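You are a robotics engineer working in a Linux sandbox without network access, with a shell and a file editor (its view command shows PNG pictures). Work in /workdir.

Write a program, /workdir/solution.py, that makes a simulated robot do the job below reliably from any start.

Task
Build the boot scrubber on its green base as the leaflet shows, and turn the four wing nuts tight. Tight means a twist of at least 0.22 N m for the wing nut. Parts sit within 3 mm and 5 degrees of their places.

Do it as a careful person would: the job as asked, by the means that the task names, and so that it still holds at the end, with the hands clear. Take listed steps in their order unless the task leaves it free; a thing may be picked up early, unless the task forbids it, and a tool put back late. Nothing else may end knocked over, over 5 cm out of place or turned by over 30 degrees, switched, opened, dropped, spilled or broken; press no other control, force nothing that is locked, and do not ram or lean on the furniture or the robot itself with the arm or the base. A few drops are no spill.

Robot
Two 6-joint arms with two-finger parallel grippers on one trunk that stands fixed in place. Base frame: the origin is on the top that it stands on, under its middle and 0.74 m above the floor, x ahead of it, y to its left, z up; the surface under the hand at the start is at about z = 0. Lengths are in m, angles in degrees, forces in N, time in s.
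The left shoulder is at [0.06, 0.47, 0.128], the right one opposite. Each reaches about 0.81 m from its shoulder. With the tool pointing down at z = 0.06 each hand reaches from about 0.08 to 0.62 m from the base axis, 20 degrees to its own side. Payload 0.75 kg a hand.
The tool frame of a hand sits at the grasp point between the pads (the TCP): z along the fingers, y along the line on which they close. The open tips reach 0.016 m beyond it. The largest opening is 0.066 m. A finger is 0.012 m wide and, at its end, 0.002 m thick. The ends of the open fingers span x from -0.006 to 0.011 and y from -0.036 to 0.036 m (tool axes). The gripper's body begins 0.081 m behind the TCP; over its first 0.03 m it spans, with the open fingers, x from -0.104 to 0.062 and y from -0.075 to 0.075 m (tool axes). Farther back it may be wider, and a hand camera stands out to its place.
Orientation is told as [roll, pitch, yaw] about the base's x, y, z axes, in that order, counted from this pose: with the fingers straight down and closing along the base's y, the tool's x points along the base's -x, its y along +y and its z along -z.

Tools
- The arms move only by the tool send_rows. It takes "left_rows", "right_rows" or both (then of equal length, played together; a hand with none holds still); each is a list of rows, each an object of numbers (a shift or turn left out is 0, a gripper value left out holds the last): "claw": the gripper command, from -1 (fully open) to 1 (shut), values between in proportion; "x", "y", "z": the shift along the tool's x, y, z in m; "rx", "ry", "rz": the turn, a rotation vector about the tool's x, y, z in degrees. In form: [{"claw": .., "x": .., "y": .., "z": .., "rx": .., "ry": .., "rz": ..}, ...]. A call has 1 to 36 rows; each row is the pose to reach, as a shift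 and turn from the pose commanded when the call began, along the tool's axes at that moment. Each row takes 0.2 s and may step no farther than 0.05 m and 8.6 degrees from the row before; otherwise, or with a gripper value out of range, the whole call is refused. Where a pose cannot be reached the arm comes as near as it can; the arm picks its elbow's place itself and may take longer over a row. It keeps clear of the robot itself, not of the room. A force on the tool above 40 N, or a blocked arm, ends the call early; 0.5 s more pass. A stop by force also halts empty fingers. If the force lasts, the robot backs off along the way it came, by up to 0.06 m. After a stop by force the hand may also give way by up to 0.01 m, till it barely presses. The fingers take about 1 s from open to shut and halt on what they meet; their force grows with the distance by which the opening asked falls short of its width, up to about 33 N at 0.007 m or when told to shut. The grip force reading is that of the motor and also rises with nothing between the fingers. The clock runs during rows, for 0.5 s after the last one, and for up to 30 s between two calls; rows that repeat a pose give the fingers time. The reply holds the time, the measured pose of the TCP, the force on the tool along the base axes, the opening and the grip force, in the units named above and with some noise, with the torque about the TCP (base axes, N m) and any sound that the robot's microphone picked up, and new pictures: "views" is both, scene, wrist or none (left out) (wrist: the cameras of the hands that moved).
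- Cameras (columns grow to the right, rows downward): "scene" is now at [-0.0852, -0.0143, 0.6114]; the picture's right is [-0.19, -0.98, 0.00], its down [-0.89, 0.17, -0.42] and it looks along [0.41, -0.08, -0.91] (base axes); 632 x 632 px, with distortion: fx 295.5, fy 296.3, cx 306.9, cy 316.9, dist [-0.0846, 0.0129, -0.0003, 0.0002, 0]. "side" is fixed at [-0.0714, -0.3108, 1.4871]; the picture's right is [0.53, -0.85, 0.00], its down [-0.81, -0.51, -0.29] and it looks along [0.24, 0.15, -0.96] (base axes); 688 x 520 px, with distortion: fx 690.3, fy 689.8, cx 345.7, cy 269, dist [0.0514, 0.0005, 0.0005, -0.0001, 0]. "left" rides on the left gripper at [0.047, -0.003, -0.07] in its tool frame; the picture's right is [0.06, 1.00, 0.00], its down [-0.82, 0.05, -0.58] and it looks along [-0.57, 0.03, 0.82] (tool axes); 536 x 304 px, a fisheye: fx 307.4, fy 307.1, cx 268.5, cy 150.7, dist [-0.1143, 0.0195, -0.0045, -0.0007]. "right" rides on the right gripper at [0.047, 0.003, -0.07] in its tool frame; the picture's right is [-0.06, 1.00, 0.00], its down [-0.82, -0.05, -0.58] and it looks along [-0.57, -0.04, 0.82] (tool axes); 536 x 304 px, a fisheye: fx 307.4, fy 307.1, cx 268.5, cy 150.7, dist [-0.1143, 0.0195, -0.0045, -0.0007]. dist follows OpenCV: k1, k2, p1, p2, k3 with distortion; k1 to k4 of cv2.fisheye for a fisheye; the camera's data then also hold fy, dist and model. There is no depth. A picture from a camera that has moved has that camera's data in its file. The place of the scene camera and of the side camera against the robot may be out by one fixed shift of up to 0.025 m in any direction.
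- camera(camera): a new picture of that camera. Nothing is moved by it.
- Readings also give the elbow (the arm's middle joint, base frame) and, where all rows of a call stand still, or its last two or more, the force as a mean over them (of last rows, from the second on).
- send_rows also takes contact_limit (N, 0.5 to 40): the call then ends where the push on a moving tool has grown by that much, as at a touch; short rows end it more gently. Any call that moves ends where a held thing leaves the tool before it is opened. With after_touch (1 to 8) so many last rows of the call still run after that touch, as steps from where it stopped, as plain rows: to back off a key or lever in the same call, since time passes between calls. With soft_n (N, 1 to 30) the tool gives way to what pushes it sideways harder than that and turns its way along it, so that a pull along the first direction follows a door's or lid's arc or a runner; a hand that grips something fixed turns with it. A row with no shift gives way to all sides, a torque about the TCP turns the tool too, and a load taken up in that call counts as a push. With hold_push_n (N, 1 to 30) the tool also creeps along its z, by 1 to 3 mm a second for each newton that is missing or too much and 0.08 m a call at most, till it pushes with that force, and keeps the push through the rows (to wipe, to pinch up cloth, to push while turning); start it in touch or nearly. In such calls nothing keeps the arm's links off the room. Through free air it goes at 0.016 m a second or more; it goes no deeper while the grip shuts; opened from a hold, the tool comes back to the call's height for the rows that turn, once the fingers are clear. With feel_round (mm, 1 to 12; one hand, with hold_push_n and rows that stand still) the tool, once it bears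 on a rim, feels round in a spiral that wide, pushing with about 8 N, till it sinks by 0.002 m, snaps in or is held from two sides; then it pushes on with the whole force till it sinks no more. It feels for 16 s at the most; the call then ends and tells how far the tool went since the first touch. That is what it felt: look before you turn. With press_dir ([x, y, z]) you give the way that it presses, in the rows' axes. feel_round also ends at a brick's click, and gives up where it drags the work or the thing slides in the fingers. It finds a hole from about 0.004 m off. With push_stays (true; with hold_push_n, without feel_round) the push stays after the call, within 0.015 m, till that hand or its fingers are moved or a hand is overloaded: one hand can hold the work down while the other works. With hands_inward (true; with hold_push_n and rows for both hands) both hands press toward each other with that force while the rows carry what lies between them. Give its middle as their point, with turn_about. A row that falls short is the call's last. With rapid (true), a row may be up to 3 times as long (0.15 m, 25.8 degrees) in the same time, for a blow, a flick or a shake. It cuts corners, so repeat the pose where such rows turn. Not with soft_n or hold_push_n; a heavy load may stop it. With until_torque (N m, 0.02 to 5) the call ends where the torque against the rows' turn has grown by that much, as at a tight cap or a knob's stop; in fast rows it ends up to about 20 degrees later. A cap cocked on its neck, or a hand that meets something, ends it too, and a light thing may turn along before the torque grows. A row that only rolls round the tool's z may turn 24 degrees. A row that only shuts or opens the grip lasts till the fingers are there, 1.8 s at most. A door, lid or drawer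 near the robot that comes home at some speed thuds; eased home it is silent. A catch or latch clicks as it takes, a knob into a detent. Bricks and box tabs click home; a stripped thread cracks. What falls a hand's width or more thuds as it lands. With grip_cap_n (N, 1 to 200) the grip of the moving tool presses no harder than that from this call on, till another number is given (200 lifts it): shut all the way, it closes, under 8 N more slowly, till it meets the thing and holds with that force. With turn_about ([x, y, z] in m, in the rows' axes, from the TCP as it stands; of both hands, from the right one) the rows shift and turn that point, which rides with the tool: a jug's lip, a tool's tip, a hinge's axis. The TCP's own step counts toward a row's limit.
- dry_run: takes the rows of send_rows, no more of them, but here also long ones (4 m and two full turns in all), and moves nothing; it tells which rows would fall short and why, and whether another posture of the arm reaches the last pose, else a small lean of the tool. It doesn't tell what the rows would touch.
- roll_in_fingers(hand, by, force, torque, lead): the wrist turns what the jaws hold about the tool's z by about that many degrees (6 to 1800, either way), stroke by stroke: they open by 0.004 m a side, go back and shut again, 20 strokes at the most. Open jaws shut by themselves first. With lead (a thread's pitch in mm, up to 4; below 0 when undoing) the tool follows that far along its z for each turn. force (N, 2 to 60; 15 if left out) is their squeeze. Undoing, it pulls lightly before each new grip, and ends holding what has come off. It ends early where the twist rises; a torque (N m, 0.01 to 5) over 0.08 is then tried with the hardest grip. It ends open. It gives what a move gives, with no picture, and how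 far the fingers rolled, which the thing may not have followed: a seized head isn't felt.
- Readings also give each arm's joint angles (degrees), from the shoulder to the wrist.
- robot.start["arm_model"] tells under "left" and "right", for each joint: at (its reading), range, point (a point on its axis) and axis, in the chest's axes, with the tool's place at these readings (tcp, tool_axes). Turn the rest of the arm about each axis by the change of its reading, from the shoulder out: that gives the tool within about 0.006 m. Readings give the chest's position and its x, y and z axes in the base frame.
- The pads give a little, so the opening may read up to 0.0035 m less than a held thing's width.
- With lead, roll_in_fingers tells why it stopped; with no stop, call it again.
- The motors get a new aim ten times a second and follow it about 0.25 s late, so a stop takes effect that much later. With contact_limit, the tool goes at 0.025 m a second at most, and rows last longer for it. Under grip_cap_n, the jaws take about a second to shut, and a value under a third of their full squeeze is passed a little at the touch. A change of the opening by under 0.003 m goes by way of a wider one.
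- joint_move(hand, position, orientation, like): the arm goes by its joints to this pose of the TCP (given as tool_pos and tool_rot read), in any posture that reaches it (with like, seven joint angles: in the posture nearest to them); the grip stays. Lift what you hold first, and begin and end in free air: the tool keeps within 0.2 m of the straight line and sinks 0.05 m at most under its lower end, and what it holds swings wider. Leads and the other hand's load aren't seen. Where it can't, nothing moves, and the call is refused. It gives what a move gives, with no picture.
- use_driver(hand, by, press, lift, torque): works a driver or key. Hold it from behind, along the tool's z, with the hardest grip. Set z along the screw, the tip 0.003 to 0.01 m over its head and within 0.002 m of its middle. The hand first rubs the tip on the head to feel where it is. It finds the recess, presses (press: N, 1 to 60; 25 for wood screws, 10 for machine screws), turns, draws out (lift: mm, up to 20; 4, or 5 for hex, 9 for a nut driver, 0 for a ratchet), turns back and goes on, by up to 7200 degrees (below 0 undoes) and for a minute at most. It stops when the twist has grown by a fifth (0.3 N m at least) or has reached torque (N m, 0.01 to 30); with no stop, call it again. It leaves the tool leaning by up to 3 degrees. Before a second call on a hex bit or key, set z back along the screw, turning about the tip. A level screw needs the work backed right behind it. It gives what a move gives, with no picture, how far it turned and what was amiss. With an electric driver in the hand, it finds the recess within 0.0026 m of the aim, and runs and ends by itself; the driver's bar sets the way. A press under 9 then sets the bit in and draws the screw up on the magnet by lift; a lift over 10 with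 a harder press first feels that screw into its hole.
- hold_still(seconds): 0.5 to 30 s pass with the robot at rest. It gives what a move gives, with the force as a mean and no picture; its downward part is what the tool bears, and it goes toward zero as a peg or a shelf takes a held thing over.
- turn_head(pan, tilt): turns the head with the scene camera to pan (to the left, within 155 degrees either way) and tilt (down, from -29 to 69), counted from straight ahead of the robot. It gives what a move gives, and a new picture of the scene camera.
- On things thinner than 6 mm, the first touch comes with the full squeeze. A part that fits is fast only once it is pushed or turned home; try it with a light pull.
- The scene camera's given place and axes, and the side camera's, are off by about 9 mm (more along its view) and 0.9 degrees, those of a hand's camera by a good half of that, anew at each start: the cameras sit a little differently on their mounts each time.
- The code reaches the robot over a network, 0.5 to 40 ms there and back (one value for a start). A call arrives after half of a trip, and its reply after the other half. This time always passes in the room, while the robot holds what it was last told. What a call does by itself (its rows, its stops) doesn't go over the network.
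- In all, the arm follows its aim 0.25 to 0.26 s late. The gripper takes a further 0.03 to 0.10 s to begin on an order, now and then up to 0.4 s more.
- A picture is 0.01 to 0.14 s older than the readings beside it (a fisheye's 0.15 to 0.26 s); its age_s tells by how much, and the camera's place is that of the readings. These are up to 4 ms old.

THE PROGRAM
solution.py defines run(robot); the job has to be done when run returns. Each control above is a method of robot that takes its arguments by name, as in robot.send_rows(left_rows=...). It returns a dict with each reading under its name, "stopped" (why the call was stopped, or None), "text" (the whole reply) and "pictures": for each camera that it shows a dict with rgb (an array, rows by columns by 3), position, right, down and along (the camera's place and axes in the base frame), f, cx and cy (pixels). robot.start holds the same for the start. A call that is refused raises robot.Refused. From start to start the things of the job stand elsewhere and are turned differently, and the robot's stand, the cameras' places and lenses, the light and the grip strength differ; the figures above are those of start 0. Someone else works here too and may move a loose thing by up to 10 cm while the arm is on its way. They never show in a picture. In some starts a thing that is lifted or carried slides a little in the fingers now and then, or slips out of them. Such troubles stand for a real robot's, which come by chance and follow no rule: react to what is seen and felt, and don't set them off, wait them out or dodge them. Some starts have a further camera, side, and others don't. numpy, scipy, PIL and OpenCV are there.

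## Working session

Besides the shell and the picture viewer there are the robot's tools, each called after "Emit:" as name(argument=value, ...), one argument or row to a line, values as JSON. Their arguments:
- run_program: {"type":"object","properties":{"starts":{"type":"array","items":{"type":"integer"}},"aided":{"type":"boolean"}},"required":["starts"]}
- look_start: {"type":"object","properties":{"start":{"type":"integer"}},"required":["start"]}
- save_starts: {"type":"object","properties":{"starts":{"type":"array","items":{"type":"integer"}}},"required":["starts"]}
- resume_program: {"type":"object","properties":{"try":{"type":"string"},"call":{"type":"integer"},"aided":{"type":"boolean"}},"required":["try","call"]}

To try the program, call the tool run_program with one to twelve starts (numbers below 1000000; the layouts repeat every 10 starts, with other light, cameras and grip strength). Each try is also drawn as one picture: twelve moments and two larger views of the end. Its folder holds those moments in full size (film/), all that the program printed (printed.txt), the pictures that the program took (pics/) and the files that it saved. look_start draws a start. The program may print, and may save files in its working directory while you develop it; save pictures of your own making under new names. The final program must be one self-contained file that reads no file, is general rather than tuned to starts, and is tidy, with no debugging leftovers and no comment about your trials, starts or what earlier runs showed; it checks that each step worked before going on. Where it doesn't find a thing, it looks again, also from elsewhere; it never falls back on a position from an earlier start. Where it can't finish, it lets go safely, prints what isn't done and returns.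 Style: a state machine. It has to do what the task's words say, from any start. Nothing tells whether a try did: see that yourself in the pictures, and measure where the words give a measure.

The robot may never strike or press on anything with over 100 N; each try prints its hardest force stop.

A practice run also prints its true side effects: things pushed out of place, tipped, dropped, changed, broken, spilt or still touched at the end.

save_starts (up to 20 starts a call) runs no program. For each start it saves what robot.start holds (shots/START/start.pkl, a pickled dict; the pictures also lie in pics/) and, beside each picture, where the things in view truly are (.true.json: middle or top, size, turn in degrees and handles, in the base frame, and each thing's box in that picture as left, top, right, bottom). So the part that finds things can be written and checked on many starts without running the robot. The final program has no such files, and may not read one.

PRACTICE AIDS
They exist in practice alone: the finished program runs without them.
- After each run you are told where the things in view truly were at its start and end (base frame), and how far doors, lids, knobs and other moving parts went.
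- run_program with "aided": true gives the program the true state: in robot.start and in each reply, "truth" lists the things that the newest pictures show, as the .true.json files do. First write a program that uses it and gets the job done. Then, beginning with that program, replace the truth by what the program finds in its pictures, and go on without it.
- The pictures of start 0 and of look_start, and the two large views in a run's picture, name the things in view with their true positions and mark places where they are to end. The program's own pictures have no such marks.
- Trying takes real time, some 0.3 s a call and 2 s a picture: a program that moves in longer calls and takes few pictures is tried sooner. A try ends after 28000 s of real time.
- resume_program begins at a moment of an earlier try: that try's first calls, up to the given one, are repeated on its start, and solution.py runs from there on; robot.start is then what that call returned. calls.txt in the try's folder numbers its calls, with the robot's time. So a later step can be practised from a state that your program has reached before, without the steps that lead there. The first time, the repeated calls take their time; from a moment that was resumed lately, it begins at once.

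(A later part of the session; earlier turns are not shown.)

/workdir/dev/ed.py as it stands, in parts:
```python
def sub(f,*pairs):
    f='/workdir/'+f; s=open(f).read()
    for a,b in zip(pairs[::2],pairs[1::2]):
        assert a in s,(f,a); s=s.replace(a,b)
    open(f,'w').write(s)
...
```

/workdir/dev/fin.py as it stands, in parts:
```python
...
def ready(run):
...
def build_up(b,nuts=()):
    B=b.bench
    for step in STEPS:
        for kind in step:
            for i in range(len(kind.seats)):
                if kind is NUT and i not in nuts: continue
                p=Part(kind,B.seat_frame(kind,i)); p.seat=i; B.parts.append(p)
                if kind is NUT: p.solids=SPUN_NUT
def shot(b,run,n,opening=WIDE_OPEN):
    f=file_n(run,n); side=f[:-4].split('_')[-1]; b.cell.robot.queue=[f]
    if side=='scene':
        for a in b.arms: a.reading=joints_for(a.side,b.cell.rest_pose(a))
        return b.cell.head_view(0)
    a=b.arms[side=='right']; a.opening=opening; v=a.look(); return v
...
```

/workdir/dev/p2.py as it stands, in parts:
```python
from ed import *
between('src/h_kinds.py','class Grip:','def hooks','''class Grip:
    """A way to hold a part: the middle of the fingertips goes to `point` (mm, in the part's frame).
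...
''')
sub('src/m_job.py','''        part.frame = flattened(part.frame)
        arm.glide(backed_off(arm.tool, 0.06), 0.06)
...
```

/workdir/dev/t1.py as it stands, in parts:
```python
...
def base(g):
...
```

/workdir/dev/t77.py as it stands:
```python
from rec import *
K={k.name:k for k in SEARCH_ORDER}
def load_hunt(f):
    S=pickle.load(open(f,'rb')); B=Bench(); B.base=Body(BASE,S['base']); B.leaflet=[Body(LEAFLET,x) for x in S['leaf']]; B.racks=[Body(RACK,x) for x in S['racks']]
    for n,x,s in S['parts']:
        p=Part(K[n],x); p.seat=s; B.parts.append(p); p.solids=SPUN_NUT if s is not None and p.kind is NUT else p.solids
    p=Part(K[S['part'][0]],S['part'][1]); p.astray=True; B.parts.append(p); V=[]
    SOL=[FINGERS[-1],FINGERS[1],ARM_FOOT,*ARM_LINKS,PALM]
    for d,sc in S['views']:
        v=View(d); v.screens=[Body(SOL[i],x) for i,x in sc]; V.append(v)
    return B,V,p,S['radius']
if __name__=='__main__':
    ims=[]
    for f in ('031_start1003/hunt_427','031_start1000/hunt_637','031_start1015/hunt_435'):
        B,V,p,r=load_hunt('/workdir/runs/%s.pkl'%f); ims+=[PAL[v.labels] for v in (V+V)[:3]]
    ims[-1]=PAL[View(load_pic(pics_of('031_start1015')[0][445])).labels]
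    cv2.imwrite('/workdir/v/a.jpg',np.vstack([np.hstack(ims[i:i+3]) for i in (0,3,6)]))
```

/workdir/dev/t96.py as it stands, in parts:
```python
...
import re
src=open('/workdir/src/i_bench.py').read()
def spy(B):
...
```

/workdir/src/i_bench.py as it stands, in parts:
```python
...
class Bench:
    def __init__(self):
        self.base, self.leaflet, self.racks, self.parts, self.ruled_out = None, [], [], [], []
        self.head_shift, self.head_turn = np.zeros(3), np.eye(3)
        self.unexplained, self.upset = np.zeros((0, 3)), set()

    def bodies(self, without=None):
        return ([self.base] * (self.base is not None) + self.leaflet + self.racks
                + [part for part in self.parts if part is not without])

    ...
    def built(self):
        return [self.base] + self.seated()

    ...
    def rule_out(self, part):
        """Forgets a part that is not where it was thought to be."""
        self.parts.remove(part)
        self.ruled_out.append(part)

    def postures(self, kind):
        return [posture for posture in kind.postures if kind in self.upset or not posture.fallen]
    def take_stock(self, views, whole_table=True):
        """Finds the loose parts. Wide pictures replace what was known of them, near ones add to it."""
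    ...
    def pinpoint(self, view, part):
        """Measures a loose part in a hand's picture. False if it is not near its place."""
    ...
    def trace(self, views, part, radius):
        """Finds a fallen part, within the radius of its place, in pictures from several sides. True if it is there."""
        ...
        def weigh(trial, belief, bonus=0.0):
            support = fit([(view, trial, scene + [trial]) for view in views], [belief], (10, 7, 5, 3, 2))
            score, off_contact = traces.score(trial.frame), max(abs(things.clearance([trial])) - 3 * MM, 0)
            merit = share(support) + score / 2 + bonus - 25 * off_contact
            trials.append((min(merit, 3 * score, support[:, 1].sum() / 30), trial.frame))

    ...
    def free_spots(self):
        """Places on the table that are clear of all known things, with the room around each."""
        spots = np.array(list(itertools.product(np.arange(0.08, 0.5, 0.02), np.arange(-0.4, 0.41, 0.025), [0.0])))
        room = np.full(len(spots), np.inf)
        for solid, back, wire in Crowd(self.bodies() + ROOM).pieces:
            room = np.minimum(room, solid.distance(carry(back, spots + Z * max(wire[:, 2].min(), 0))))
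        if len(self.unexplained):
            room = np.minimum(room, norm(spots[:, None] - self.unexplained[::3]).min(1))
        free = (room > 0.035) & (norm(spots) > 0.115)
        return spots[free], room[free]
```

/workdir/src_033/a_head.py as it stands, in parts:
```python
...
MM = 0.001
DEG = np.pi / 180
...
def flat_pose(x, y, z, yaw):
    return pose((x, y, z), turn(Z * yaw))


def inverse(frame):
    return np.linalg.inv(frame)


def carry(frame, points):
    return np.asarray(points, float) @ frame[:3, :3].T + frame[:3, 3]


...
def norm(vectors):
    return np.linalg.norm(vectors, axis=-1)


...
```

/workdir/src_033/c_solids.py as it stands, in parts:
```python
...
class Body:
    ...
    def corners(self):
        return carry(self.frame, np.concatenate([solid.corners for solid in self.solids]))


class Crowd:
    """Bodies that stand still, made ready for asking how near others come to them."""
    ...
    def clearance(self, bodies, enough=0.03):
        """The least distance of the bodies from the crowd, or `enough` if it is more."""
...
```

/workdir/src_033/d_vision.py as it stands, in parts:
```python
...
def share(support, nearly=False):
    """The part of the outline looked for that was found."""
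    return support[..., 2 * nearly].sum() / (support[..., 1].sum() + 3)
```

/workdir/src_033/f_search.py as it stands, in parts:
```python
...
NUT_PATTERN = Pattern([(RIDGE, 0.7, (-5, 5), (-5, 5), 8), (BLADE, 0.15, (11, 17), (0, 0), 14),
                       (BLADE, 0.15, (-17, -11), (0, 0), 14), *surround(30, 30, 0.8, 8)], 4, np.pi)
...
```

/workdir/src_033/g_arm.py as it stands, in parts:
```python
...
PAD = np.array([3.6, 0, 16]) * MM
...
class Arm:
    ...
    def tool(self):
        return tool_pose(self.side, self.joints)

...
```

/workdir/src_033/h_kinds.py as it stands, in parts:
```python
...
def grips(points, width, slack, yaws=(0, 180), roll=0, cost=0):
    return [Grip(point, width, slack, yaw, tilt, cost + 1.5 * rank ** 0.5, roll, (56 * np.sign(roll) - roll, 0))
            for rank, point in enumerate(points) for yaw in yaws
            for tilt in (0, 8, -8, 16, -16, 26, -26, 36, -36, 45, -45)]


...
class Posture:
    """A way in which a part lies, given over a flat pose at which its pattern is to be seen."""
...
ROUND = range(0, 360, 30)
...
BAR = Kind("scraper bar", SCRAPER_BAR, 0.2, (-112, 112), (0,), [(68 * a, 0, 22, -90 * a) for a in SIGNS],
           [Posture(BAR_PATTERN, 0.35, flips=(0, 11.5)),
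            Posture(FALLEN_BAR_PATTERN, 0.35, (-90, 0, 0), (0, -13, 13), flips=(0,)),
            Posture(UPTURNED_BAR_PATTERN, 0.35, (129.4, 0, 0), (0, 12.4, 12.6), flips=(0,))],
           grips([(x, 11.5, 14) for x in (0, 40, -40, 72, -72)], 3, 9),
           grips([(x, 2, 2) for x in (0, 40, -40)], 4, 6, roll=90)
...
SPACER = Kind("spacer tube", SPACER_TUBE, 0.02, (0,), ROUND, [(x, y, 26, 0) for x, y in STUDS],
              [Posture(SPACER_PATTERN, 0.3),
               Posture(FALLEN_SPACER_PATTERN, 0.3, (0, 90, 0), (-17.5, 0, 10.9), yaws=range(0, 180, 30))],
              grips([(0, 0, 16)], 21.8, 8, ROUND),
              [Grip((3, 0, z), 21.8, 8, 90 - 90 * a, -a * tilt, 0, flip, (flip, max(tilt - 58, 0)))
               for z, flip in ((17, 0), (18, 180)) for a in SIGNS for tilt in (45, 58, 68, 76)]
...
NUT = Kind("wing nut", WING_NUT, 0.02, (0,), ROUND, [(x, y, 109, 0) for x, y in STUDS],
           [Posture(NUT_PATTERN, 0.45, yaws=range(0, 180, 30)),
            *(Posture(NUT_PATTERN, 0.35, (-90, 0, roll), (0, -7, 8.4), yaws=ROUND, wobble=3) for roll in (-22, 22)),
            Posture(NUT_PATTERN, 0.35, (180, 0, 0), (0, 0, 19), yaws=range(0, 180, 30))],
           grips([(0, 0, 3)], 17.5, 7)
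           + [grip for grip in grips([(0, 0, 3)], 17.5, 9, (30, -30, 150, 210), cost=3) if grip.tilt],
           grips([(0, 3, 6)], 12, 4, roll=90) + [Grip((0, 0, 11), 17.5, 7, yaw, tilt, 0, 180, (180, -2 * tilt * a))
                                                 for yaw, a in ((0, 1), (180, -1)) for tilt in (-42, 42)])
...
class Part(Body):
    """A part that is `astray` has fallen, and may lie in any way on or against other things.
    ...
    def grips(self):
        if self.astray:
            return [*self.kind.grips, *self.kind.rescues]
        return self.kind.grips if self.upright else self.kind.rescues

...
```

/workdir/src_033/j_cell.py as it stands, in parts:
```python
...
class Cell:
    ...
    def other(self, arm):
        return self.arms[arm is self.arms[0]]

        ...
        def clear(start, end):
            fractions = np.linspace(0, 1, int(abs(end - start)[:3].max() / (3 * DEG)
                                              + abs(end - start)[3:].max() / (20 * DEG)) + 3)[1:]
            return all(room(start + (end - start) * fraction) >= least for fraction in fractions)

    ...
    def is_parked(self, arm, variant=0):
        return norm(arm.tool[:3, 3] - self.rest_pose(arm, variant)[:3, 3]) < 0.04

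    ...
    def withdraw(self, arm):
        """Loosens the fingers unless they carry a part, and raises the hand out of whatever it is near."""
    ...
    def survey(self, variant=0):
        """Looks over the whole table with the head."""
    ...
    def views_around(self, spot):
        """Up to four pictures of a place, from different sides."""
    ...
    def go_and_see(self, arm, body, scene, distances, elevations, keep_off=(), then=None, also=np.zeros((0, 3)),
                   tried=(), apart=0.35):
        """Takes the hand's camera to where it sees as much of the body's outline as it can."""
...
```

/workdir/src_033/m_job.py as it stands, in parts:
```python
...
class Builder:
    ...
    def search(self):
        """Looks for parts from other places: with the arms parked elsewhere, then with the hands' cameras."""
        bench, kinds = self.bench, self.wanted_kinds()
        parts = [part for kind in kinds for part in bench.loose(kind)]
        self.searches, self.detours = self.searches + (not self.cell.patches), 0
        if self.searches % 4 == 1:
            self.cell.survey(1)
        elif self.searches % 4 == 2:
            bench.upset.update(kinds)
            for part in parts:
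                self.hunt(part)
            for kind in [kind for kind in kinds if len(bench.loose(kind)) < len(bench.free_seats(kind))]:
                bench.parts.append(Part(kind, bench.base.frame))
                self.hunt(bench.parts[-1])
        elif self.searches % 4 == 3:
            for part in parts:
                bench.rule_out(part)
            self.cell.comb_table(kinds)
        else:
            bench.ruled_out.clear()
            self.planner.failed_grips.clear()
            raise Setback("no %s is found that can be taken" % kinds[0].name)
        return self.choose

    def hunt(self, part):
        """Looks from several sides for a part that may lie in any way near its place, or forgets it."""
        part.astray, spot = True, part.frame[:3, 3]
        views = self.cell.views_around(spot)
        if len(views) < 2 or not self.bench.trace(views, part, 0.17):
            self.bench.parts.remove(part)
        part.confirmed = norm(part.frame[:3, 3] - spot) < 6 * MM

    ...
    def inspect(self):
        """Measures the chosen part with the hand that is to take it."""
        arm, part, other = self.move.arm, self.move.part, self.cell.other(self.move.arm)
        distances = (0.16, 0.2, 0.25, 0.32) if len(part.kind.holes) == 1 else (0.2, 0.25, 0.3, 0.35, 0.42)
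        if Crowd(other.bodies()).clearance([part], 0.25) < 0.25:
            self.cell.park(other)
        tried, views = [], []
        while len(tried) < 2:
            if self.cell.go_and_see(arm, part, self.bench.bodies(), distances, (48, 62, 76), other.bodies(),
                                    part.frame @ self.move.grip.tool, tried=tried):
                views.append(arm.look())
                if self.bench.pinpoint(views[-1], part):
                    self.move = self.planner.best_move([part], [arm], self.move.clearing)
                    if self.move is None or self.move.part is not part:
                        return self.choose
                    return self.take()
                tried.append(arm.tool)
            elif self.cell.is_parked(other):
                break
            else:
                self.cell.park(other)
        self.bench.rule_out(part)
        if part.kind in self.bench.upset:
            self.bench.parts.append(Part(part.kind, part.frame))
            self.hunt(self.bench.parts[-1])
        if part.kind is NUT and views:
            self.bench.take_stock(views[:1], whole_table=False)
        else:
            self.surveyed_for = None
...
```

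```bash
cd /workdir/dev; cat > t97.py <<'E'
from fin import *
for kind in (NUT,SPACER):
  for g in kind.rescues:
    low=Body(kind.solids,g.lean).corners()[:,2].min()
    print(kind.name,'tilt %3.0f cost %.1f drop %.1f mm'%(g.tilt/DEG,g.cost,low/MM),'tip',carry(g.tool,PAD)*1e3,'dir',g.tool[:3,2],'laid dir',(g.lean@g.tool)[:3,2],'up',g.lean[2,:3])
run='033_start102'; b=ready(run); B=b.bench; build_up(b,(0,1,2)); B.upset.add(NUT)
v1=shot(b,run,1390); p=Part(NUT,flat_pose(0.111,0.088,0,0)); B.parts.append(p); B.pinpoint(v1,p)
v2=shot(b,run,1393,0.02); t=inverse(p.frame)@b.arms[0].tool; print('used dir',t[:3,2],t[:3,0])
E
python3 t97.py; grep -n "^PALM" -A8 ../src/e_parts.py; cat e17.py; cat dbg.py | head -80
```

```text
wing nut tilt   0 cost 1.2 drop 2.5 mm tip [0. 3. 6.] dir [ 0.  1. -0.] laid dir [ 0.     0.829 -0.559] up [ 0.    -0.559  0.829]
wing nut tilt   8 cost 2.2 drop 2.8 mm tip [0.    2.304 6.   ] dir [-0.139  0.99  -0.   ] laid dir [-0.139  0.821 -0.554] up [ 0.    -0.559  0.829]
wing nut tilt   8 cost 2.0 drop 2.5 mm tip [0.    2.304 6.   ] dir [ 0.139  0.99  -0.   ] laid dir [ 0.139  0.821 -0.554] up [ 0.    -0.559  0.829]
wing nut tilt  16 cost 4.5 drop 5.8 mm tip [0.    1.622 6.   ] dir [-0.276  0.961 -0.   ] laid dir [-0.276  0.797 -0.538] up [ 0.    -0.559  0.829]
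wing nut tilt  16 cost 3.9 drop 4.7 mm tip [0.    1.622 6.   ] dir [ 0.276  0.961 -0.   ] laid dir [ 0.276  0.797 -0.538] up [ 0.    -0.559  0.829]
wing nut tilt  26 cost 8.0 drop 10.9 mm tip [0.    0.808 6.   ] dir [-0.438  0.899 -0.   ] laid dir [-0.438  0.745 -0.503] up [ 0.    -0.559  0.829]
wing nut tilt  26 cost 7.1 drop 9.1 mm tip [0.    0.808 6.   ] dir [ 0.438  0.899 -0.   ] laid dir [ 0.438  0.745 -0.503] up [ 0.    -0.559  0.829]
wing nut tilt  36 cost 12.2 drop 17.3 mm tip [0.    0.061 6.   ] dir [-0.588  0.809 -0.   ] laid dir [-0.588  0.671 -0.452] up [ 0.    -0.559  0.829]
wing nut tilt  36 cost 11.1 drop 14.9 mm tip [0.    0.061 6.   ] dir [ 0.588  0.809 -0.   ] laid dir [ 0.588  0.671 -0.452] up [ 0.    -0.559  0.829]
wing nut tilt  45 cost 16.5 drop 24.1 mm tip [ 0.    -0.536  6.   ] dir [-0.707  0.707 -0.   ] laid dir [-0.707  0.586 -0.395] up [ 0.    -0.559  0.829]
wing nut tilt  45 cost 15.1 drop 21.2 mm tip [ 0.    -0.536  6.   ] dir [ 0.707  0.707 -0.   ] laid dir [ 0.707  0.586 -0.395] up [ 0.    -0.559  0.829]
wing nut tilt   0 cost 1.2 drop 2.5 mm tip [0. 3. 6.] dir [ 0.  1. -0.] laid dir [ 0.     0.829 -0.559] up [ 0.    -0.559  0.829]
wing nut tilt   8 cost 2.2 drop 2.8 mm tip [0.    2.304 6.   ] dir [ 0.139  0.99  -0.   ] laid dir [ 0.139  0.821 -0.554] up [ 0.    -0.559  0.829]
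wing nut tilt   8 cost 2.0 drop 2.5 mm tip [0.    2.304 6.   ] dir [-0.139  0.99  -0.   ] laid dir [-0.139  0.821 -0.554] up [ 0.    -0.559  0.829]
wing nut tilt  16 cost 4.5 drop 5.8 mm tip [0.    1.622 6.   ] dir [ 0.276  0.961 -0.   ] laid dir [ 0.276  0.797 -0.538] up [ 0.    -0.559  0.829]
wing nut tilt  16 cost 3.9 drop 4.7 mm tip [0.    1.622 6.   ] dir [-0.276  0.961 -0.   ] laid dir [-0.276  0.797 -0.538] up [ 0.    -0.559  0.829]
wing nut tilt  26 cost 8.0 drop 10.9 mm tip [0.    0.808 6.   ] dir [ 0.438  0.899 -0.   ] laid dir [ 0.438  0.745 -0.503] up [ 0.    -0.559  0.829]
wing nut tilt  26 cost 7.1 drop 9.1 mm tip [0.    0.808 6.   ] dir [-0.438  0.899 -0.   ] laid dir [-0.438  0.745 -0.503] up [ 0.    -0.559  0.829]
wing nut tilt  36 cost 12.2 drop 17.3 mm tip [0.    0.061 6.   ] dir [ 0.588  0.809 -0.   ] laid dir [ 0.588  0.671 -0.452] up [ 0.    -0.559  0.829]
wing nut tilt  36 cost 11.1 drop 14.9 mm tip [0.    0.061 6.   ] dir [-0.588  0.809  0.   ] laid dir [-0.588  0.671 -0.452] up [ 0.    -0.559  0.829]
wing nut tilt  45 cost 16.5 drop 24.1 mm tip [ 0.    -0.536  6.   ] dir [ 0.707  0.707 -0.   ] laid dir [ 0.707  0.586 -0.395] up [ 0.    -0.559  0.829]
wing nut tilt  45 cost 15.1 drop 21.2 mm tip [ 0.    -0.536  6.   ] dir [-0.707  0.707  0.   ] laid dir [-0.707  0.586 -0.395] up [ 0.    -0.559  0.829]
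wing nut tilt  42 cost 4.2 drop 0.0 mm tip [ 0.    -0.     7.654] dir [0.669 0.    0.743] laid dir [-0.669 -0.    -0.743] up [-0.995  0.    -0.105]
wing nut tilt  42 cost 4.2 drop 0.0 mm tip [ 0.    -0.     7.654] dir [-0.669  0.     0.743] laid dir [ 0.669 -0.    -0.743] up [ 0.995  0.    -0.105]
wing nut tilt  42 cost 4.2 drop 0.0 mm tip [ 0.    -0.     7.654] dir [-0.669  0.     0.743] laid dir [ 0.669 -0.    -0.743] up [ 0.995  0.    -0.105]
wing nut tilt  42 cost 4.2 drop 0.0 mm tip [ 0.    -0.     7.654] dir [0.669 0.    0.743] laid dir [-0.669 -0.    -0.743] up [-0.995  0.    -0.105]
spacer tube tilt  45 cost 4.5 drop 0.0 mm tip [ 3.     0.    20.536] dir [ 0.707 -0.    -0.707] laid dir [ 0.707 -0.    -0.707] up [0. 0. 1.]
spacer tube tilt  58 cost 11.1 drop 10.5 mm tip [ 3.    0.   21.24] dir [ 0.848 -0.    -0.53 ] laid dir [ 0.848 -0.    -0.53 ] up [0. 0. 1.]
spacer tube tilt  68 cost 11.4 drop 9.2 mm tip [ 3.     0.    21.636] dir [ 0.927 -0.    -0.375] laid dir [ 0.848 -0.    -0.53 ] up [-0.174  0.     0.985]
spacer tube tilt  76 cost 11.9 drop 8.6 mm tip [ 3.     0.    21.851] dir [ 0.97  -0.    -0.242] laid dir [ 0.848 -0.    -0.53 ] up [-0.309  0.     0.951]
spacer tube tilt  45 cost 4.5 drop 0.0 mm tip [ 3.     0.    20.536] dir [ 0.707  0.    -0.707] laid dir [ 0.707  0.    -0.707] up [0. 0. 1.]
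spacer tube tilt  58 cost 5.8 drop 0.0 mm tip [ 3.    0.   21.24] dir [ 0.848  0.    -0.53 ] laid dir [ 0.848  0.    -0.53 ] up [0. 0. 1.]
spacer tube tilt  68 cost 6.8 drop 0.0 mm tip [ 3.     0.    21.636] dir [ 0.927  0.    -0.375] laid dir [ 0.848  0.    -0.53 ] up [-0.174  0.     0.985]
spacer tube tilt  76 cost 7.6 drop 0.0 mm tip [ 3.     0.    21.851] dir [ 0.97   0.    -0.242] laid dir [ 0.848  0.    -0.53 ] up [-0.309  0.     0.951]
spacer tube tilt  45 cost 4.5 drop 0.0 mm tip [ 3.    -0.    14.464] dir [0.707 0.    0.707] laid dir [ 0.707 -0.    -0.707] up [ 0.  0. -1.]
spacer tube tilt  58 cost 11.1 drop 10.5 mm tip [ 3.   -0.   13.76] dir [0.848 0.    0.53 ] laid dir [ 0.848 -0.    -0.53 ] up [ 0.  0. -1.]
spacer tube tilt  68 cost 11.4 drop 9.2 mm tip [ 3.    -0.    13.364] dir [0.927 0.    0.375] laid dir [ 0.848 -0.    -0.53 ] up [-0.174  0.    -0.985]
spacer tube tilt  76 cost 11.9 drop 8.6 mm tip [ 3.    -0.    13.149] dir [0.97  0.    0.242] laid dir [ 0.848 -0.    -0.53 ] up [-0.309  0.    -0.951]
spacer tube tilt  45 cost 4.5 drop 0.0 mm tip [ 3.    -0.    14.464] dir [0.707 0.    0.707] laid dir [ 0.707 -0.    -0.707] up [ 0.  0. -1.]
spacer tube tilt  58 cost 5.8 drop 0.0 mm tip [ 3.   -0.   13.76] dir [0.848 0.    0.53 ] laid dir [ 0.848 -0.    -0.53 ] up [ 0.  0. -1.]
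spacer tube tilt  68 cost 6.8 drop 0.0 mm tip [ 3.    -0.    13.364] dir [0.927 0.    0.375] laid dir [ 0.848 -0.    -0.53 ] up [-0.174  0.    -0.985]
spacer tube tilt  76 cost 7.6 drop 0.0 mm tip [ 3.    -0.    13.149] dir [0.97  0.    0.242] laid dir [ 0.848 -0.    -0.53 ] up [-0.309  0.    -0.951]
spacer tube tilt  30 cost 17.0 drop 0.0 mm tip [ 1.5  0.  17.5] dir [ 0.866 -0.5   -0.   ] laid dir [ 0.    -0.5   -0.866] up [-1.  0.  0.]
spacer tube tilt  15 cost 15.5 drop 0.0 mm tip [ 2.706  0.    17.5  ] dir [ 0.966 -0.259 -0.   ] laid dir [ 0.    -0.259 -0.966] up [-1.  0.  0.]
spacer tube tilt   0 cost 14.0 drop 0.0 mm tip [ 4.   0.  17.5] dir [ 1.  0. -0.] laid dir [ 0.  0. -1.] up [-1.  0.  0.]
spacer tube tilt  15 cost 15.5 drop 0.0 mm tip [ 2.706  0.    17.5  ] dir [ 0.966  0.259 -0.   ] laid dir [ 0.     0.259 -0.966] up [-1.  0.  0.]
spacer tube tilt  30 cost 17.0 drop 0.0 mm tip [ 1.5  0.  17.5] dir [ 0.866  0.5   -0.   ] laid dir [ 0.     0.5   -0.866] up [-1.  0.  0.]
spacer tube tilt  30 cost 17.0 drop 0.0 mm tip [ 1.5  0.  17.5] dir [0.866 0.5   0.   ] laid dir [ 0.     0.5   -0.866] up [-1.  0.  0.]
spacer tube tilt  15 cost 15.5 drop 0.0 mm tip [ 2.706  0.    17.5  ] dir [ 0.966  0.259 -0.   ] laid dir [ 0.     0.259 -0.966] up [-1.  0.  0.]
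spacer tube tilt   0 cost 14.0 drop 0.0 mm tip [ 4.   0.  17.5] dir [ 1.  0. -0.] laid dir [ 0.  0. -1.] up [-1.  0.  0.]
spacer tube tilt  15 cost 15.5 drop 0.0 mm tip [ 2.706  0.    17.5  ] dir [ 0.966 -0.259 -0.   ] laid dir [-0.    -0.259 -0.966] up [-1.  0.  0.]
spacer tube tilt  30 cost 17.0 drop 0.0 mm tip [ 1.5  0.  17.5] dir [ 0.866 -0.5   -0.   ] laid dir [-0.    -0.5   -0.866] up [-1.  0.  0.]
used dir [ 0.002  1.    -0.001] [-1.     0.002  0.   ]
33:PALM = [box((-20, 20), (-75, 75), (-110, -81), CLUTTER, False), box((-38, 32), (-30, 30), (-225, -95), CLUTTER, False),
34-        box((-104, -38), (-22, 22), (-140, -98), CLUTTER, False), box((20, 62), (-12, 12), (-92, -72), CLUTTER, False)]
35-ARM_FOOT = [lathe(0, 0, [(108, -128), (108, -120), (72, -50)], CLUTTER, 8, False),
36-            box((-200, -60), (-50, 50), (-128, -60), CLUTTER, False)]
37-ARM_LINKS = ([box((-32, 32), (-58, 58), (-55, 18), CLUTTER, False)],
38-             [box((-24, 24), (-42, 42), (-15, 318), CLUTTER, False), box((-24, 80), (-52, 52), (255, 322), CLUTTER, False)],
39-             [box((-20, 205), (-48, 48), (-22, 24), CLUTTER, False)],
40-             [box((-100, 18), (-36, 36), (-22, 24), CLUTTER, False)])
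41-POLE = [plate([(-27, 0), (27, 0), (-90, 450), (-170, 450)], (-27, 27), CLUTTER, False),
from dbg import *
def run(robot):
    import zlib
    seed=zlib.crc32(np.asarray(robot.start['pictures']['scene']['rgb']).tobytes()); rng=np.random.default_rng(seed)
    plan=[[STRIP,BAR,BAR,BAR,STRIP,SIDE,NUT,NUT,STRIP],[STRIP,'bars',SPACER,SPACER,SPACER,SPACER,NUT,STRIP],[BAR,BAR,'bars',SPACER,SPACER,SPACER,STRIP,NUT,STRIP]][seed%3]
    log('PLAN',[getattr(k,'name',k) for k in plan]); travel=Cell.travel; pending=[]; wanted=Builder.wanted_kinds; me=[]; score=[]
    def kinds(b):
        me[:]=[b]; natural=wanted(b)
        if RED_SOLE in natural or BLACK_SOLE in natural or not plan: return natural
        if plan[0]=='bars':
            if BAR in natural: return natural
            plan.pop(0)
        return [plan[0]]
    Builder.wanted_kinds=kinds
    def dropping(cell,arm,tool,opening=None):
        if arm in cell.held and sys._getframe(1).f_code.co_name=='bring':
            b=me[0]; kind=cell.held[arm][0].kind
            if pending and not cell.bench.strays():
                log('RECOVERED',kind.name); score.append(kind.name[:3]+'+'); pending.clear(); plan.pop(0); b.setbacks=b.searches=b.detours=0
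                if not plan or plan[0] is not kind and not (plan[0]=='bars' and kind is BAR): raise Setback('put it down')
            if plan and plan[0] is kind and pending: raise Setback('took another')
            if plan and plan[0] is kind:
                route=None; base=cell.bench.base.frame; local=inverse(base)@b.move.target
                if kind in (STRIP,SIDE) or kind is BAR and rng.random()<0.25:
                    for h in (0.03,0.05,0.07,0.09):
                        local[:3,3]=(np.sign(local[0,3])*(95+rng.uniform(10,20))*MM,rng.uniform(-0.02,0.02),h) if kind is BAR else (rng.uniform(-0.02,0.02),np.sign(local[1,3])*(135+rng.uniform(11,19)+10*(kind is SIDE))*MM,h)
                        goal=base@local@inverse(cell.held[arm][1]); over=raised(goal,0.16-h)
                        if arm.reaches(goal) and arm.reaches(over) and Crowd(cell.obstacles(arm)).clearance(arm.bodies(joints_for(arm.side,goal),arm.opening+0.006)[3:]+[Body(kind.solids,base@local)])>0.006:
                            route=cell.route(arm,joints_for(arm.side,over))
                            if route: arm.swing(route); arm.glide(goal,0.05); break
                if not route:
                    route=cell.route(arm,joints_for(arm.side,tool))
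                    if route:
                        pts=np.array([arm.joints,*route]); s=np.r_[0,np.cumsum([norm(gap(tool_pose(arm.side,a),tool_pose(arm.side,b))[:3]) for a,b in zip(pts,pts[1:])])]
                        d0=s[-1]-rng.uniform(0.0,0.07); stop=np.array([np.interp(d0,s,pts[:,j]) for j in range(6)])
                        arm.swing([p for p,d in zip(pts[1:],s[1:]) if d<d0]+[stop])
                if route:
                    log('DROP',kind.name,(arm.tool[:3,3]*1e3).round(),'from base',(carry(inverse(base),arm.tool[:3,3])*1e3).round())
                    arm.set_opening(arm.opening+0.006); arm.set_opening(0); arm.shut=False; pending.append(NOW[0])
                    raise Setback('dropped on purpose')
        return travel(cell,arm,tool,opening)
    Cell.travel=dropping
    def until(b,name):
        if name=='choose' and pending and (NOW[0]>pending[0]+480 or b.searches>=2 or b.setbacks>=6):
            log('GIVE UP'); kind=plan[0]; score.append(kind.name[:3]+'-'); pending.clear(); b.setbacks=b.searches=b.detours=0
            while plan and (plan[0] is kind or kind is BAR and plan[0] in ('bars',SPACER)): plan.pop(0)
            for p in b.bench.strays(): b.bench.parts.remove(p); b.bench.leaflet.append(Body(p.solids,p.frame))
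        return name=='choose' and (NOW[0]>1900 or not plan or NOW[0]>1650 and not pending) or name=='give_up'
    import builtins
    global print
    print=lambda *a,**k:None if a and str(a[0]).startswith('setback') else builtins.print(*a,**k)
    drive(robot,None,until); print(*score)
wrap_log(Planner,'squeeze_in',lambda P,r,parts,arms:parts and log('  SQUEEZE',r and ((gap(inverse(r.grip.tool@pose(PAD))@r.entry@pose(PAD),pose())*SC).round(),round(r.opening*1e3),(carry(r.grip.tool,PAD)*1e3).round())))
wrap_log(Planner,'shove',lambda P,r,parts,arms:parts and log('  SHOVE',r and ((r.pull*1e3).round(),(carry(r.entry,PAD)*1e3).round())))
from lib import *
SC=np.array([1e3,1e3,1e3,1/DEG,1/DEG,1/DEG])
_log=[None]; CALLS=[0]; NOW=[0.0]; TRUTH={}; _n=[0]
def log(*a):
    if _log[0] is None: _log[0]=open('log.txt','a')
    print('[%d %.0f c%.0f]'%(CALLS[0],NOW[0],time.process_time()),*[np.round(x,2) if isinstance(x,(np.ndarray,float)) else x for x in a],file=_log[0],flush=True)
class Spy:
    def __init__(s,robot): s._r=robot; s.start=robot.start; s.Refused=robot.Refused; s.last=robot.start
    def __getattr__(s,name):
        f=getattr(s._r,name)
        def g(**k):
            r=f(**k); CALLS[0]+=1; NOW[0]=r.get('time_s',NOW[0]); s.last=r
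            if r.get('truth'): TRUTH['now']=r['truth']
            t=r.get('text','')
            if r.get('stopped') or 'out of reach' in t or any(not a.startswith(('left','right','chest','pictures','truth','text','head','time_s','stopped','taken','stops so far')) for a in r): log('!!',name,(r.get('stopped') or '')[:90],{a:b for a,b in r.items() if not a.startswith(('left','right','chest','pictures','truth','text','head','time_s','stopped','stops so far'))},[a for a in r if 'reach' in a])
            return r
        return g
def overlay(view,bodies,scene,scale=1.0):
    im=cv2.resize(np.ascontiguousarray(view.rgb[...,::-1]),None,fx=scale,fy=scale,interpolation=cv2.INTER_CUBIC)
    for b in bodies:
        e=Edges(view,b,scene)
        if not len(e.points): continue
        off,tr=e.search(2)
        for p,o,t in zip(e.pixels,off,tr):
            c=(0,255,0) if t>0.25 and abs(o)<0.5 else (0,255,255) if t>0.25 and abs(o)<1 else (0,0,255) if t>0.25 else (255,0,255)
            q=(p+0.5)*scale-0.5; cv2.circle(im,(int(q[0]*8),int(q[1]*8)),6,c,-1,cv2.LINE_AA,3)
    return im
def snap(tag,ims):
    h=max(i.shape[0] for i in ims); name='d%03d_%d_%s.jpg'%(CALLS[0],_n[0],tag); _n[0]=(_n[0]+1)%10
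    cv2.imwrite(name,np.hstack([np.pad(i,((0,h-i.shape[0]),(0,0),(0,0))) for i in ims]),[1,90]); return name
_fit=fit
def fit(sightings,beliefs,reaches=(6,3,2)):
    s=_fit(sightings,beliefs,reaches); tag=sys._getframe(1).f_code.co_name
    if tag not in ('place_head','find_leaflet','sight_fingers'):
        V=list(dict.fromkeys(v for v,_,_ in sightings))
        name=snap(tag,[overlay(v,[b for w,b,_ in sightings if w is v],[c for w,_,c in sightings if w is v][0],1.5) for v in V])
    else: name=tag
    if tag!='place_head': log('   fit',name,' '.join('%.0f/%.0f'%tuple(x[:2]) for x in s),*['| '+' '.join('%.1f'%x for x in b.strain()*b.sigma*SC) for b in beliefs])
    return s
def truth_of(part):
    name=part.kind.name.split()[-2:]; c=carry(part.frame,(lambda p:(p.min(0)+p.max(0))/2)(np.concatenate([s.corners for s in part.solids])))
    T=[t for t in TRUTH.get('now',[]) if name[0] in t['name']]
    if not T: return 'no truth'
    t=min(T,key=lambda t:norm(np.array(t['centre'])-c))
    return 'truth-est %s yaw %.1f'%(((np.array(t['centre'])-c)*1e3).round(1),wrap(t['yaw']*DEG-yaw_of(part.frame),np.pi/2)/DEG)
def save_state(b):
    c=b.cell; B=b.bench
    pickle.dump(dict(arms=[(a.calibration,a.mount,a.trim,a.finger_sighting,a.base_sightings) for a in b.arms],base=B.base.frame,leaf=[l.frame for l in B.leaflet],head=(B.head_shift,B.head_turn),
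        parts=[(p.kind.name,p.frame,p.seat) for p in B.parts],astray=[p.astray for p in B.parts],racks=[r.frame for r in B.racks],upset=[k.name for k in B.upset],unexplained=B.unexplained,step=None if b.surveyed_for is None else [k.name for k in b.surveyed_for],calls=CALLS[0]),open('state_%d.pkl'%CALLS[0],'wb'))
def load_state(b,path):
    S=pickle.load(open(path,'rb')); B=b.bench; CALLS[0]=S['calls']
    for a,s in zip(b.arms,S['arms']): a.calibration,a.mount,a.trim,a.finger_sighting,a.base_sightings=s; a.lose_aim()
    B.base=Body(BASE,S['base']); B.leaflet=[Body(LEAFLET,f) for f in S['leaf']]; B.head_shift,B.head_turn=S['head']; B.parts=[]
    for n,f,seat in S['parts']:
        p=Part([k for k in SEARCH_ORDER if k.name==n][0],f); p.seat=seat; B.parts.append(p); p.solids=SPUN_NUT if seat is not None and p.kind is NUT else p.solids
    for p,a in zip(B.parts,S.get('astray',[])): p.astray=a
    b.surveyed_for=[k for k in SEARCH_ORDER if k.name in S['step']] if isinstance(S['step'],list) else None; b.ready=True
    B.upset={k for k in SEARCH_ORDER if k.name in S.get('upset',[])}; B.racks=[Body(RACK,flattened(f)) for f in S.get('racks',[])]; B.unexplained=S.get('unexplained',B.unexplained)
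def wrap_log(cls,name,after):
    f=getattr(cls,name)
    def g(self,*a,**k):
        r=f(self,*a,**k); after(self,r,*a,**k); return r
    g.__name__=name; setattr(cls,name,g)
def _glide(arm,r,tool,*a,**k):
    if VERBOSE: log('     glide',arm.side[0],'z %.1f'%(tool[2,3]*1e3),'err',(gap(arm.tool,tool)*SC).round(1),'F',arm.reply[arm.side+'_wrist_force'],'o %.1f'%(arm.opening*1e3),'STOP' if r else '')
VERBOSE=True
wrap_log(Arm,'glide',_glide)
wrap_log(Cell,'survey',lambda c,r,*a,**k:log('stock',' '.join('%s(%d,%d)'%(p.kind.name[:3],*(p.frame[:2,3]*1e3)) for p in c.bench.parts if p.seat is None)))
wrap_log(Cell,'adjust',lambda c,r:log('adjust',r,c.bench.base.frame[:3,3]*1e3,yaw_of(c.bench.base.frame)/DEG))
wrap_log(Builder,'measure_held',lambda b,r,**k:log('  held %.2f'%r,b.watching,'from target',(gap(b.move.part.frame,b.move.target)*SC).round(1),'in hand',(gap(inverse(b.move.grip.tool@b.cell.held[b.move.arm][1]),pose())*SC).round(1)))
_ag=agreement
def agreement(view,body,scene):
    a=_ag(view,body,scene); log('   agree %.2f'%a,sys._getframe(1).f_code.co_name); return a
MOVES=[]
_send=Arm.send
def send(arm,aims,opening=None,**o):
    before=(NOW[0],arm.aim,arm.reading,arm.aim_age<np.inf); r=_send(arm,aims,opening,**o)
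    MOVES.append((arm.side,before,np.array(aims,np.float32),NOW[0],arm.reading,arm.load,bool(r),sys._getframe(1).f_locals.get('free',False),sys._getframe(1).f_locals.get('last'),arm.trim.copy(),o)); return r
Arm.send=send
def drive(robot,resume=None,until=None,prepare=None):
```

```bash
cd /workdir/dev; cat ed.py | head -20; sed -n 80,120p dbg.py; cat e10.py; cat t79.py | head -50
```

```text
def sub(f,*pairs):
    f='/workdir/'+f; s=open(f).read()
    for a,b in zip(pairs[::2],pairs[1::2]):
        assert a in s,(f,a); s=s.replace(a,b)
    open(f,'w').write(s)
def between(f,a,b,new):
    f='/workdir/'+f; s=open(f).read(); i=s.index(a); j=s.index(b,i+1) if b else len(s); open(f,'w').write(s[:i]+new+s[j:])
def drive(robot,resume=None,until=None,prepare=None):
    import traceback
    robot=Spy(robot); t=time.time()
    if resume and 'left' not in robot.start.get('pictures',{}) or resume and 'right' not in robot.start['pictures'] or resume and 'left_tool_pos' not in robot.start:
        r=dict(robot._r.hold_still(seconds=0.5)); r['pictures']={s:robot._r.camera(camera=s)['pictures'][s] for s in SHOULDERS}; robot.start=r
    b=Builder(robot); state=b.get_ready
    if resume: load_state(b,resume); b.cell.adjust(); CALLS[0]+=3; state=b.choose
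    if prepare: prepare(b)
    while state:
        name=state.__name__
        if name=='choose': save_state(b)
        if until and until(b,name): break
        m=b.move; log('==',name,*([m.arm.side,m.part.kind.name,'seat',m.seat,'tilt %.0f'%(m.grip.tilt/DEG),'at',(m.part.frame[:3,3]*1e3).round(),round(yaw_of(m.part.frame)/DEG),'to',(m.target[:2,3]*1e3).round()] if name in('inspect','grasp','slide') else []))
        def logged():
            try: return state()
            except Exception as e:
                log('SETBACK',name,repr(e),'' if isinstance(e,Setback) else traceback.format_exc()); raise
        logged.__name__=name
        try:
            if name in('finish','report'): state=b.advance(state)
            else: state=b.advance(logged)
        except Exception: print('CRASH',traceback.format_exc()[-300:]); break
    print('t %.0f calls %d'%(NOW[0],CALLS[0]))
    log('real %.0f'%(time.time()-t)); pickle.dump(MOVES,open('moves.pkl','wb')); return b
wrap_log(Builder,'twist_torque',lambda b,r:log('    torque',r,'J6 %.1f'%(b.move.arm.reading[5]/DEG),'z %.1f'%((b.move.arm.tool@inverse(b.move.grip.tool)-b.move.target)[2,3]*1e3),'o %.1f'%(b.move.arm.opening*1e3),'F',b.move.arm.reply[b.move.arm.side+'_wrist_force']))
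wrap_log(Bench,'still_there',lambda B,r,*a:log('  still_there',r))
wrap_log(Bench,'pinpoint',lambda B,r,v,p,*a:log('  pinpoint',r,(p.frame[:3,3]*1e3).round(1),round(yaw_of(p.frame)/DEG,1)))
wrap_log(Builder,'on_pegs',lambda b,r:log('  on_pegs',r))
wrap_log(Builder,'feel_around',lambda b,r,*a:log('  FEEL',a))
wrap_log(Arm,'set_opening',lambda a,r,o:log('     open',a.side[0],'%.1f -> %.1f'%(o*1e3,r*1e3)))
wrap_log(Cell,'go_and_see',lambda c,r,arm,*a,**k:log('  go_and_see',arm.side[0],r))
_trace=Bench.trace
def trace(B,views,part,radius):
    pickle.dump(dict(views=[(dict(rgb=v.rgb,f=v.focal[0],fy=v.focal[1],cx=v.centre[0],cy=v.centre[1],dist=v.dist,model='fisheye',position=v.eye,right=v.frame[:3,0],down=v.frame[:3,1],along=v.frame[:3,2]),[(_SOL.index(id(s.solids)),s.frame) for s in v.screens]) for v in views],
        base=B.base.frame,leaf=[l.frame for l in B.leaflet],racks=[r.frame for r in B.racks],parts=[(p.kind.name,p.frame,p.seat) for p in B.parts if p is not part],part=(part.kind.name,part.frame),radius=radius),open('hunt_%d.pkl'%CALLS[0],'wb'))
    r=_trace(B,views,part,radius); log('  TRACE',part.kind.name,r,len(views),(part.frame[:3,3]*1e3).round(),'up',part.frame[2,:3]); return r
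SOLIDS=[FINGERS[-1],FINGERS[1],ARM_FOOT,*ARM_LINKS,PALM]; _SOL=[id(s) for s in SOLIDS]
Bench.trace=trace
wrap_log(Bench,'track_base',lambda B,r,*a:log('  track_base',r,B.base.frame[:3,3]*1e3,yaw_of(B.base.frame)/DEG))
from dbg import *
RESUME=None
def run(robot): drive(robot,RESUME)
from t77 import *
from t74 import fresh
if __name__=='__main__':
    for f in sorted(glob.glob('/workdir/runs/%s*/hunt_*.pkl'%sys.argv[2]))[int(sys.argv[1])::2]:
        B,V,p,r=load_hunt(f); box={}
        def tr(fr,ev,arg):
            if ev=='return' and fr.f_code.co_name=='trace': box.update(fr.f_locals)
        t=time.time(); sys.setprofile(tr); ok=len(V)>1 and B.trace(V,p,r); sys.setprofile(None); t1=time.time()
        res='FAIL'
        if ok:
            b=fresh('',(0,0)); b.bench=b.cell.bench=b.planner.bench=B; P=b.planner
            for nm in ('direct','relay','squeeze_in','shove'):
                m=getattr(P,nm)([p],b.arms)
                if m: res='%s %s tip %s w%.0f'%(nm,m.arm.side,(carry(m.grip.tool,PAD)*1e3).round(),m.grip.width*1e3)+(' pull %s'%(m.pull*1e3).round() if m.pull is not None else ''); break
            else: res='NO MOVE'
        c=carry(inverse(B.base.frame)@p.frame,p.solids[0].middle)
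        print(re.findall(r'start(\d+)',f)[0],re.findall(r'hunt_(\d+)',f)[0],p.kind.name[:6],len(V),'%.2f'%box.get("best",0),(c*1e3).round(),p.frame[2,:3].round(1),res,'t %.0f %.0f'%(t1-t,time.time()-t1),flush=True)
```

```bash
cd /workdir/dev; cat > p40.py <<'E'
from ed import *
sub('src/m_job.py',
'''        while len(tried) < 2:
            if self.cell.go_and_see(arm, part, self.bench.bodies(), distances, (48, 62, 76), other.bodies(),
''','''        while len(views) < 2 and len(distances) > 1:
            if self.cell.go_and_see(arm, part, self.bench.bodies(), distances, (48, 62, 76), other.bodies(),
''',
'''            elif self.cell.is_parked(other):
                break
''','''            elif self.cell.is_parked(other):
                distances = distances[1:]
                self.cell.withdraw(arm)
''',
'''        if self.searches % 4 == 1:
            self.cell.survey(1)
''','''        if self.searches % 4 == 1:
            bench.ruled_out.clear()
            self.cell.survey(1)
''',
'''        part.astray, spot = True, part.frame[:3, 3]
        views = self.cell.views_around(spot)
        if len(views) < 2 or not self.bench.trace(views, part, 0.17):
            self.bench.parts.remove(part)
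''','''        bench, spot, part.astray = self.bench, part.frame[:3, 3], True
        views = self.cell.views_around(spot)
        if len(views) < 2 or not bench.trace(views, part, 0.17):
            bench.parts.remove(part)
            bench.doubtful.append(spot * (1, 1, 0))
            for view in views if part.kind is NUT else ():
                bench.take_stock([view], whole_table=False)
        elif part.kind is NUT:
            part.astray = Crowd(bench.built()).clearance([part], 0.01) < 0.01
''')
sub('src/i_bench.py',
'self.unexplained, self.upset = np.zeros((0, 3)), set()','self.unexplained, self.doubtful, self.upset = np.zeros((0, 3)), [], set()',
'''        if len(self.unexplained):
            room = np.minimum(room, norm(spots[:, None] - self.unexplained[::3]).min(1))
''','''        for points in filter(len, (self.unexplained[::3], self.doubtful)):
            room = np.minimum(room, norm(spots[:, None] - points).min(1))
''',
'''        self.ruled_out.append(part)
''','''        self.ruled_out.append(part)
        self.doubtful.append(part.frame[:3, 3] * (1, 1, 0))
''',
'''"""Places on the table that are clear of all known things, with the room around each."""''',
'''"""Places on the table that are clear of all known things and of where lost ones were, with their room."""''')
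sub('src/h_kinds.py',
'''            Posture(NUT_PATTERN, 0.35, (180, 0, 0)''','''            Posture(NUT_PATTERN, 0.35, (-134, 0, 0), (0, -5, 14.4), yaws=ROUND, wobble=3),
            Posture(NUT_PATTERN, 0.35, (180, 0, 0)''',
'grips([(0, 3, 6)], 12, 4, roll=90)','grips([(0, 0, 6)], 12, 4, roll=90)')
E
python3 p40.py; ls ../runs/03[12]*/hunt_*.pkl | wc -l; cat > t98.py <<'E'
from t77 import *
import lib
LOG=lib.LOG=[]
exec(open('/workdir/src/i_bench.py').read().replace("            trials.append((min(merit, 3 * score","            LOG.append(np.r_[min(merit, 3 * score, support[:, 1].sum() / 30),merit,3*score,support[:,1].sum(),share(support)])\n            trials.append((min(merit, 3 * score"),lib.__dict__)
for f in sorted(glob.glob('/workdir/runs/032*/hunt_*.pkl'))[int(sys.argv[1])::2]:
    B,V,p,r=load_hunt(f); LOG.clear()
    if len(V)<2 or p.kind not in (NUT,SPACER,BAR): continue
    ok=lib.Bench.trace(B,V,p,r); print(re.findall(r'start(\d+)',f)[0],re.findall(r'hunt_(\d+)',f)[0],p.kind.name[:6],len(V),ok,max(LOG,key=lambda l:l[0]).round(2),(carry(inverse(B.base.frame),p.frame[:3,3])*1e3).round(),flush=True)
E
time (timeout 200 python3 t98.py 0 > /tmp/o1 2>&1 & timeout 200 python3 t98.py 1 > /tmp/o2 2>&1; wait); sort /tmp/o1 /tmp/o2
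```

```text
125
1020 303 scrape 4 True [  1.12   1.12   1.59 659.95   0.74] [-133.   18.   -4.]
1020 339 scrape 3 True [  1.04   1.04   1.6  355.74   0.65] [-109.  -21.   -3.]
1020 477 spacer 2 True [ 1.13  1.3   1.57 33.82  0.92] [131. -72.   9.]
1020 529 spacer 2 True [ 0.72  0.72  2.13 67.09  0.41] [  91. -108.  134.]
1020 555 spacer 2 True [ 1.06  1.06  1.95 40.92  0.85] [  69. -111.   27.]
1021 424 spacer 3 True [ 0.68  0.68  1.38 48.46  0.45] [-78.  19.  36.]
1021 451 spacer 4 False [ 0.49  0.49  0.98 59.12  0.36] [-81.  34.  17.]
1021 485 spacer 4 False [ 0.38  0.38  0.91 28.85  0.23] [  97. -143.   -3.]
1021 521 spacer 3 True [ 1.37  1.37  2.23 61.14  0.88] [ 195. -242.    8.]
1021 604 wing n 4 True [ 1.18  1.18  2.03 89.66  0.73] [-25. -95.  15.]
1022 326 scrape 4 True [  0.92   0.92   1.66 354.01   0.52] [-127.   16.   10.]
1022 404 scrape 4 True [  0.85   0.85   1.31 599.64   0.52] [-109.   11.   -1.]
1022 517 spacer 3 True [ 1.21  1.21  1.98 43.63  0.88] [212. -86.   6.]
1023 328 scrape 3 True [  0.74   0.74   0.84 266.51   0.47] [180.  40.  11.]
1024 349 scrape 3 True [  0.72   0.72   1.61 335.57   0.63] [153.  15.  19.]
1024 375 scrape 3 True [  0.84   0.84   2.08 300.87   0.51] [126. -26.  28.]
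1024 403 scrape 3 True [  0.98   0.98   1.98 436.32   0.66] [140. -28.   9.]
1024 459 scrape 3 True [  0.82   0.82   2.84 502.23   0.42] [33. 36. 48.]
1024 483 scrape 3 True [  0.79   0.79   2.74 499.89   0.37] [34. 33. 46.]
1024 506 scrape 3 True [  0.8    0.8    2.85 502.41   0.37] [34. 36. 46.]
1024 532 scrape 3 True [  0.83   0.83   2.82 504.63   0.4 ] [34. 33. 46.]
1024 556 scrape 3 True [  0.82   0.82   3.02 536.     0.35] [34. 38. 52.]
1025 403 spacer 3 True [ 1.29  1.29  2.12 65.05  0.81] [118.  64.  -2.]
1025 432 spacer 2 False [ 0.53  0.86  1.14 16.03  0.55] [82. 96. -2.]
1026 477 spacer 3 False [ 0.31  0.31  0.91 35.76  0.2 ] [ -74. -130.   -3.]
1026 529 spacer 2 True [ 0.81  0.81  2.39 68.01  0.51] [ 63. 114. 118.]
1026 604 spacer 4 False [ 0.34  0.34  1.03 59.12  0.2 ] [ -32. -135.   -3.]
1027 437 scrape 4 False [  0.27   0.27   0.96 593.32   0.11] [0. 0. 0.]
1027 564 spacer 4 True [ 0.92  0.92  2.35 93.36  0.41] [ -30. -117.    7.]
1027 598 spacer 3 False [ 0.54  0.54  1.71 46.51  0.25] [63. 72. -2.]
1027 635 spacer 4 True [ 0.8   0.8   1.96 68.95  0.38] [ -12. -120.    7.]
1027 671 spacer 3 False [ 0.67  0.67  2.35 36.6   0.3 ] [66. 51. -2.]
1028 346 scrape 3 True [  0.67   0.67   0.94 177.78   0.69] [126.   3.  11.]
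1028 369 scrape 3 False [  0.43   0.43   0.65 348.05   0.35] [126.   3.  11.]
1028 391 scrape 3 False [  0.23   0.23   0.38 224.42   0.34] [0. 0. 0.]
1028 530 wing n 4 False [ 0.68  0.68  1.76 94.63  0.26] [-30.  88.  -3.]
1028 574 wing n 3 False [ 0.66  0.66  1.65 70.23  0.26] [123.  40.   6.]
1028 622 wing n 3 False [ 0.61  0.61  1.18 59.71  0.29] [109.  45.   6.]
1028 647 wing n 3 False [ 0.6   0.6   2.53 78.69  0.18] [92. 78. 15.]
1029 229 scrape 4 True [  1.     1.     1.61 778.04   0.73] [-30.  26.  51.]
1029 266 scrape 4 True [  0.91   0.91   1.53 360.14   0.53] [-128.   12.   10.]
1029 289 scrape 3 True [  1.09   1.09   1.86 490.42   0.66] [-115.   12.   -3.]
1029 412 spacer 4 True [ 0.99  1.03  0.99 37.11  0.87] [ 66. 186.   9.]
1032 299 scrape 4 True [  0.68   0.68   0.98 340.03   0.39] [-124.  -11.   12.]
1032 325 scrape 4 True [  0.88   0.88   1.6  603.41   0.5 ] [-112.  -10.   -1.]
1032 367 scrape 4 True [  0.87   0.87   1.41 475.13   0.64] [-72.  -1. 114.]
1032 563 spacer 3 True [ 1.11  1.11  1.66 57.67  0.71] [173. -87.   9.]
1032 632 spacer 3 True [ 1.26  1.26  1.79 58.33  0.84] [ 199. -283.   10.]
1035 498 spacer 3 False [ 0.5   0.5   1.54 55.99  0.27] [110.  68.  -3.]
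1035 578 spacer 3 True [ 1.36  1.36  2.07 75.52  0.9 ] [-33. 161.   8.]
1035 630 spacer 3 True [ 1.43  1.43  2.38 64.98  0.92] [ 14. 156.   8.]
real	3m2.277s
user	5m52.170s
sys	0m7.458s
```

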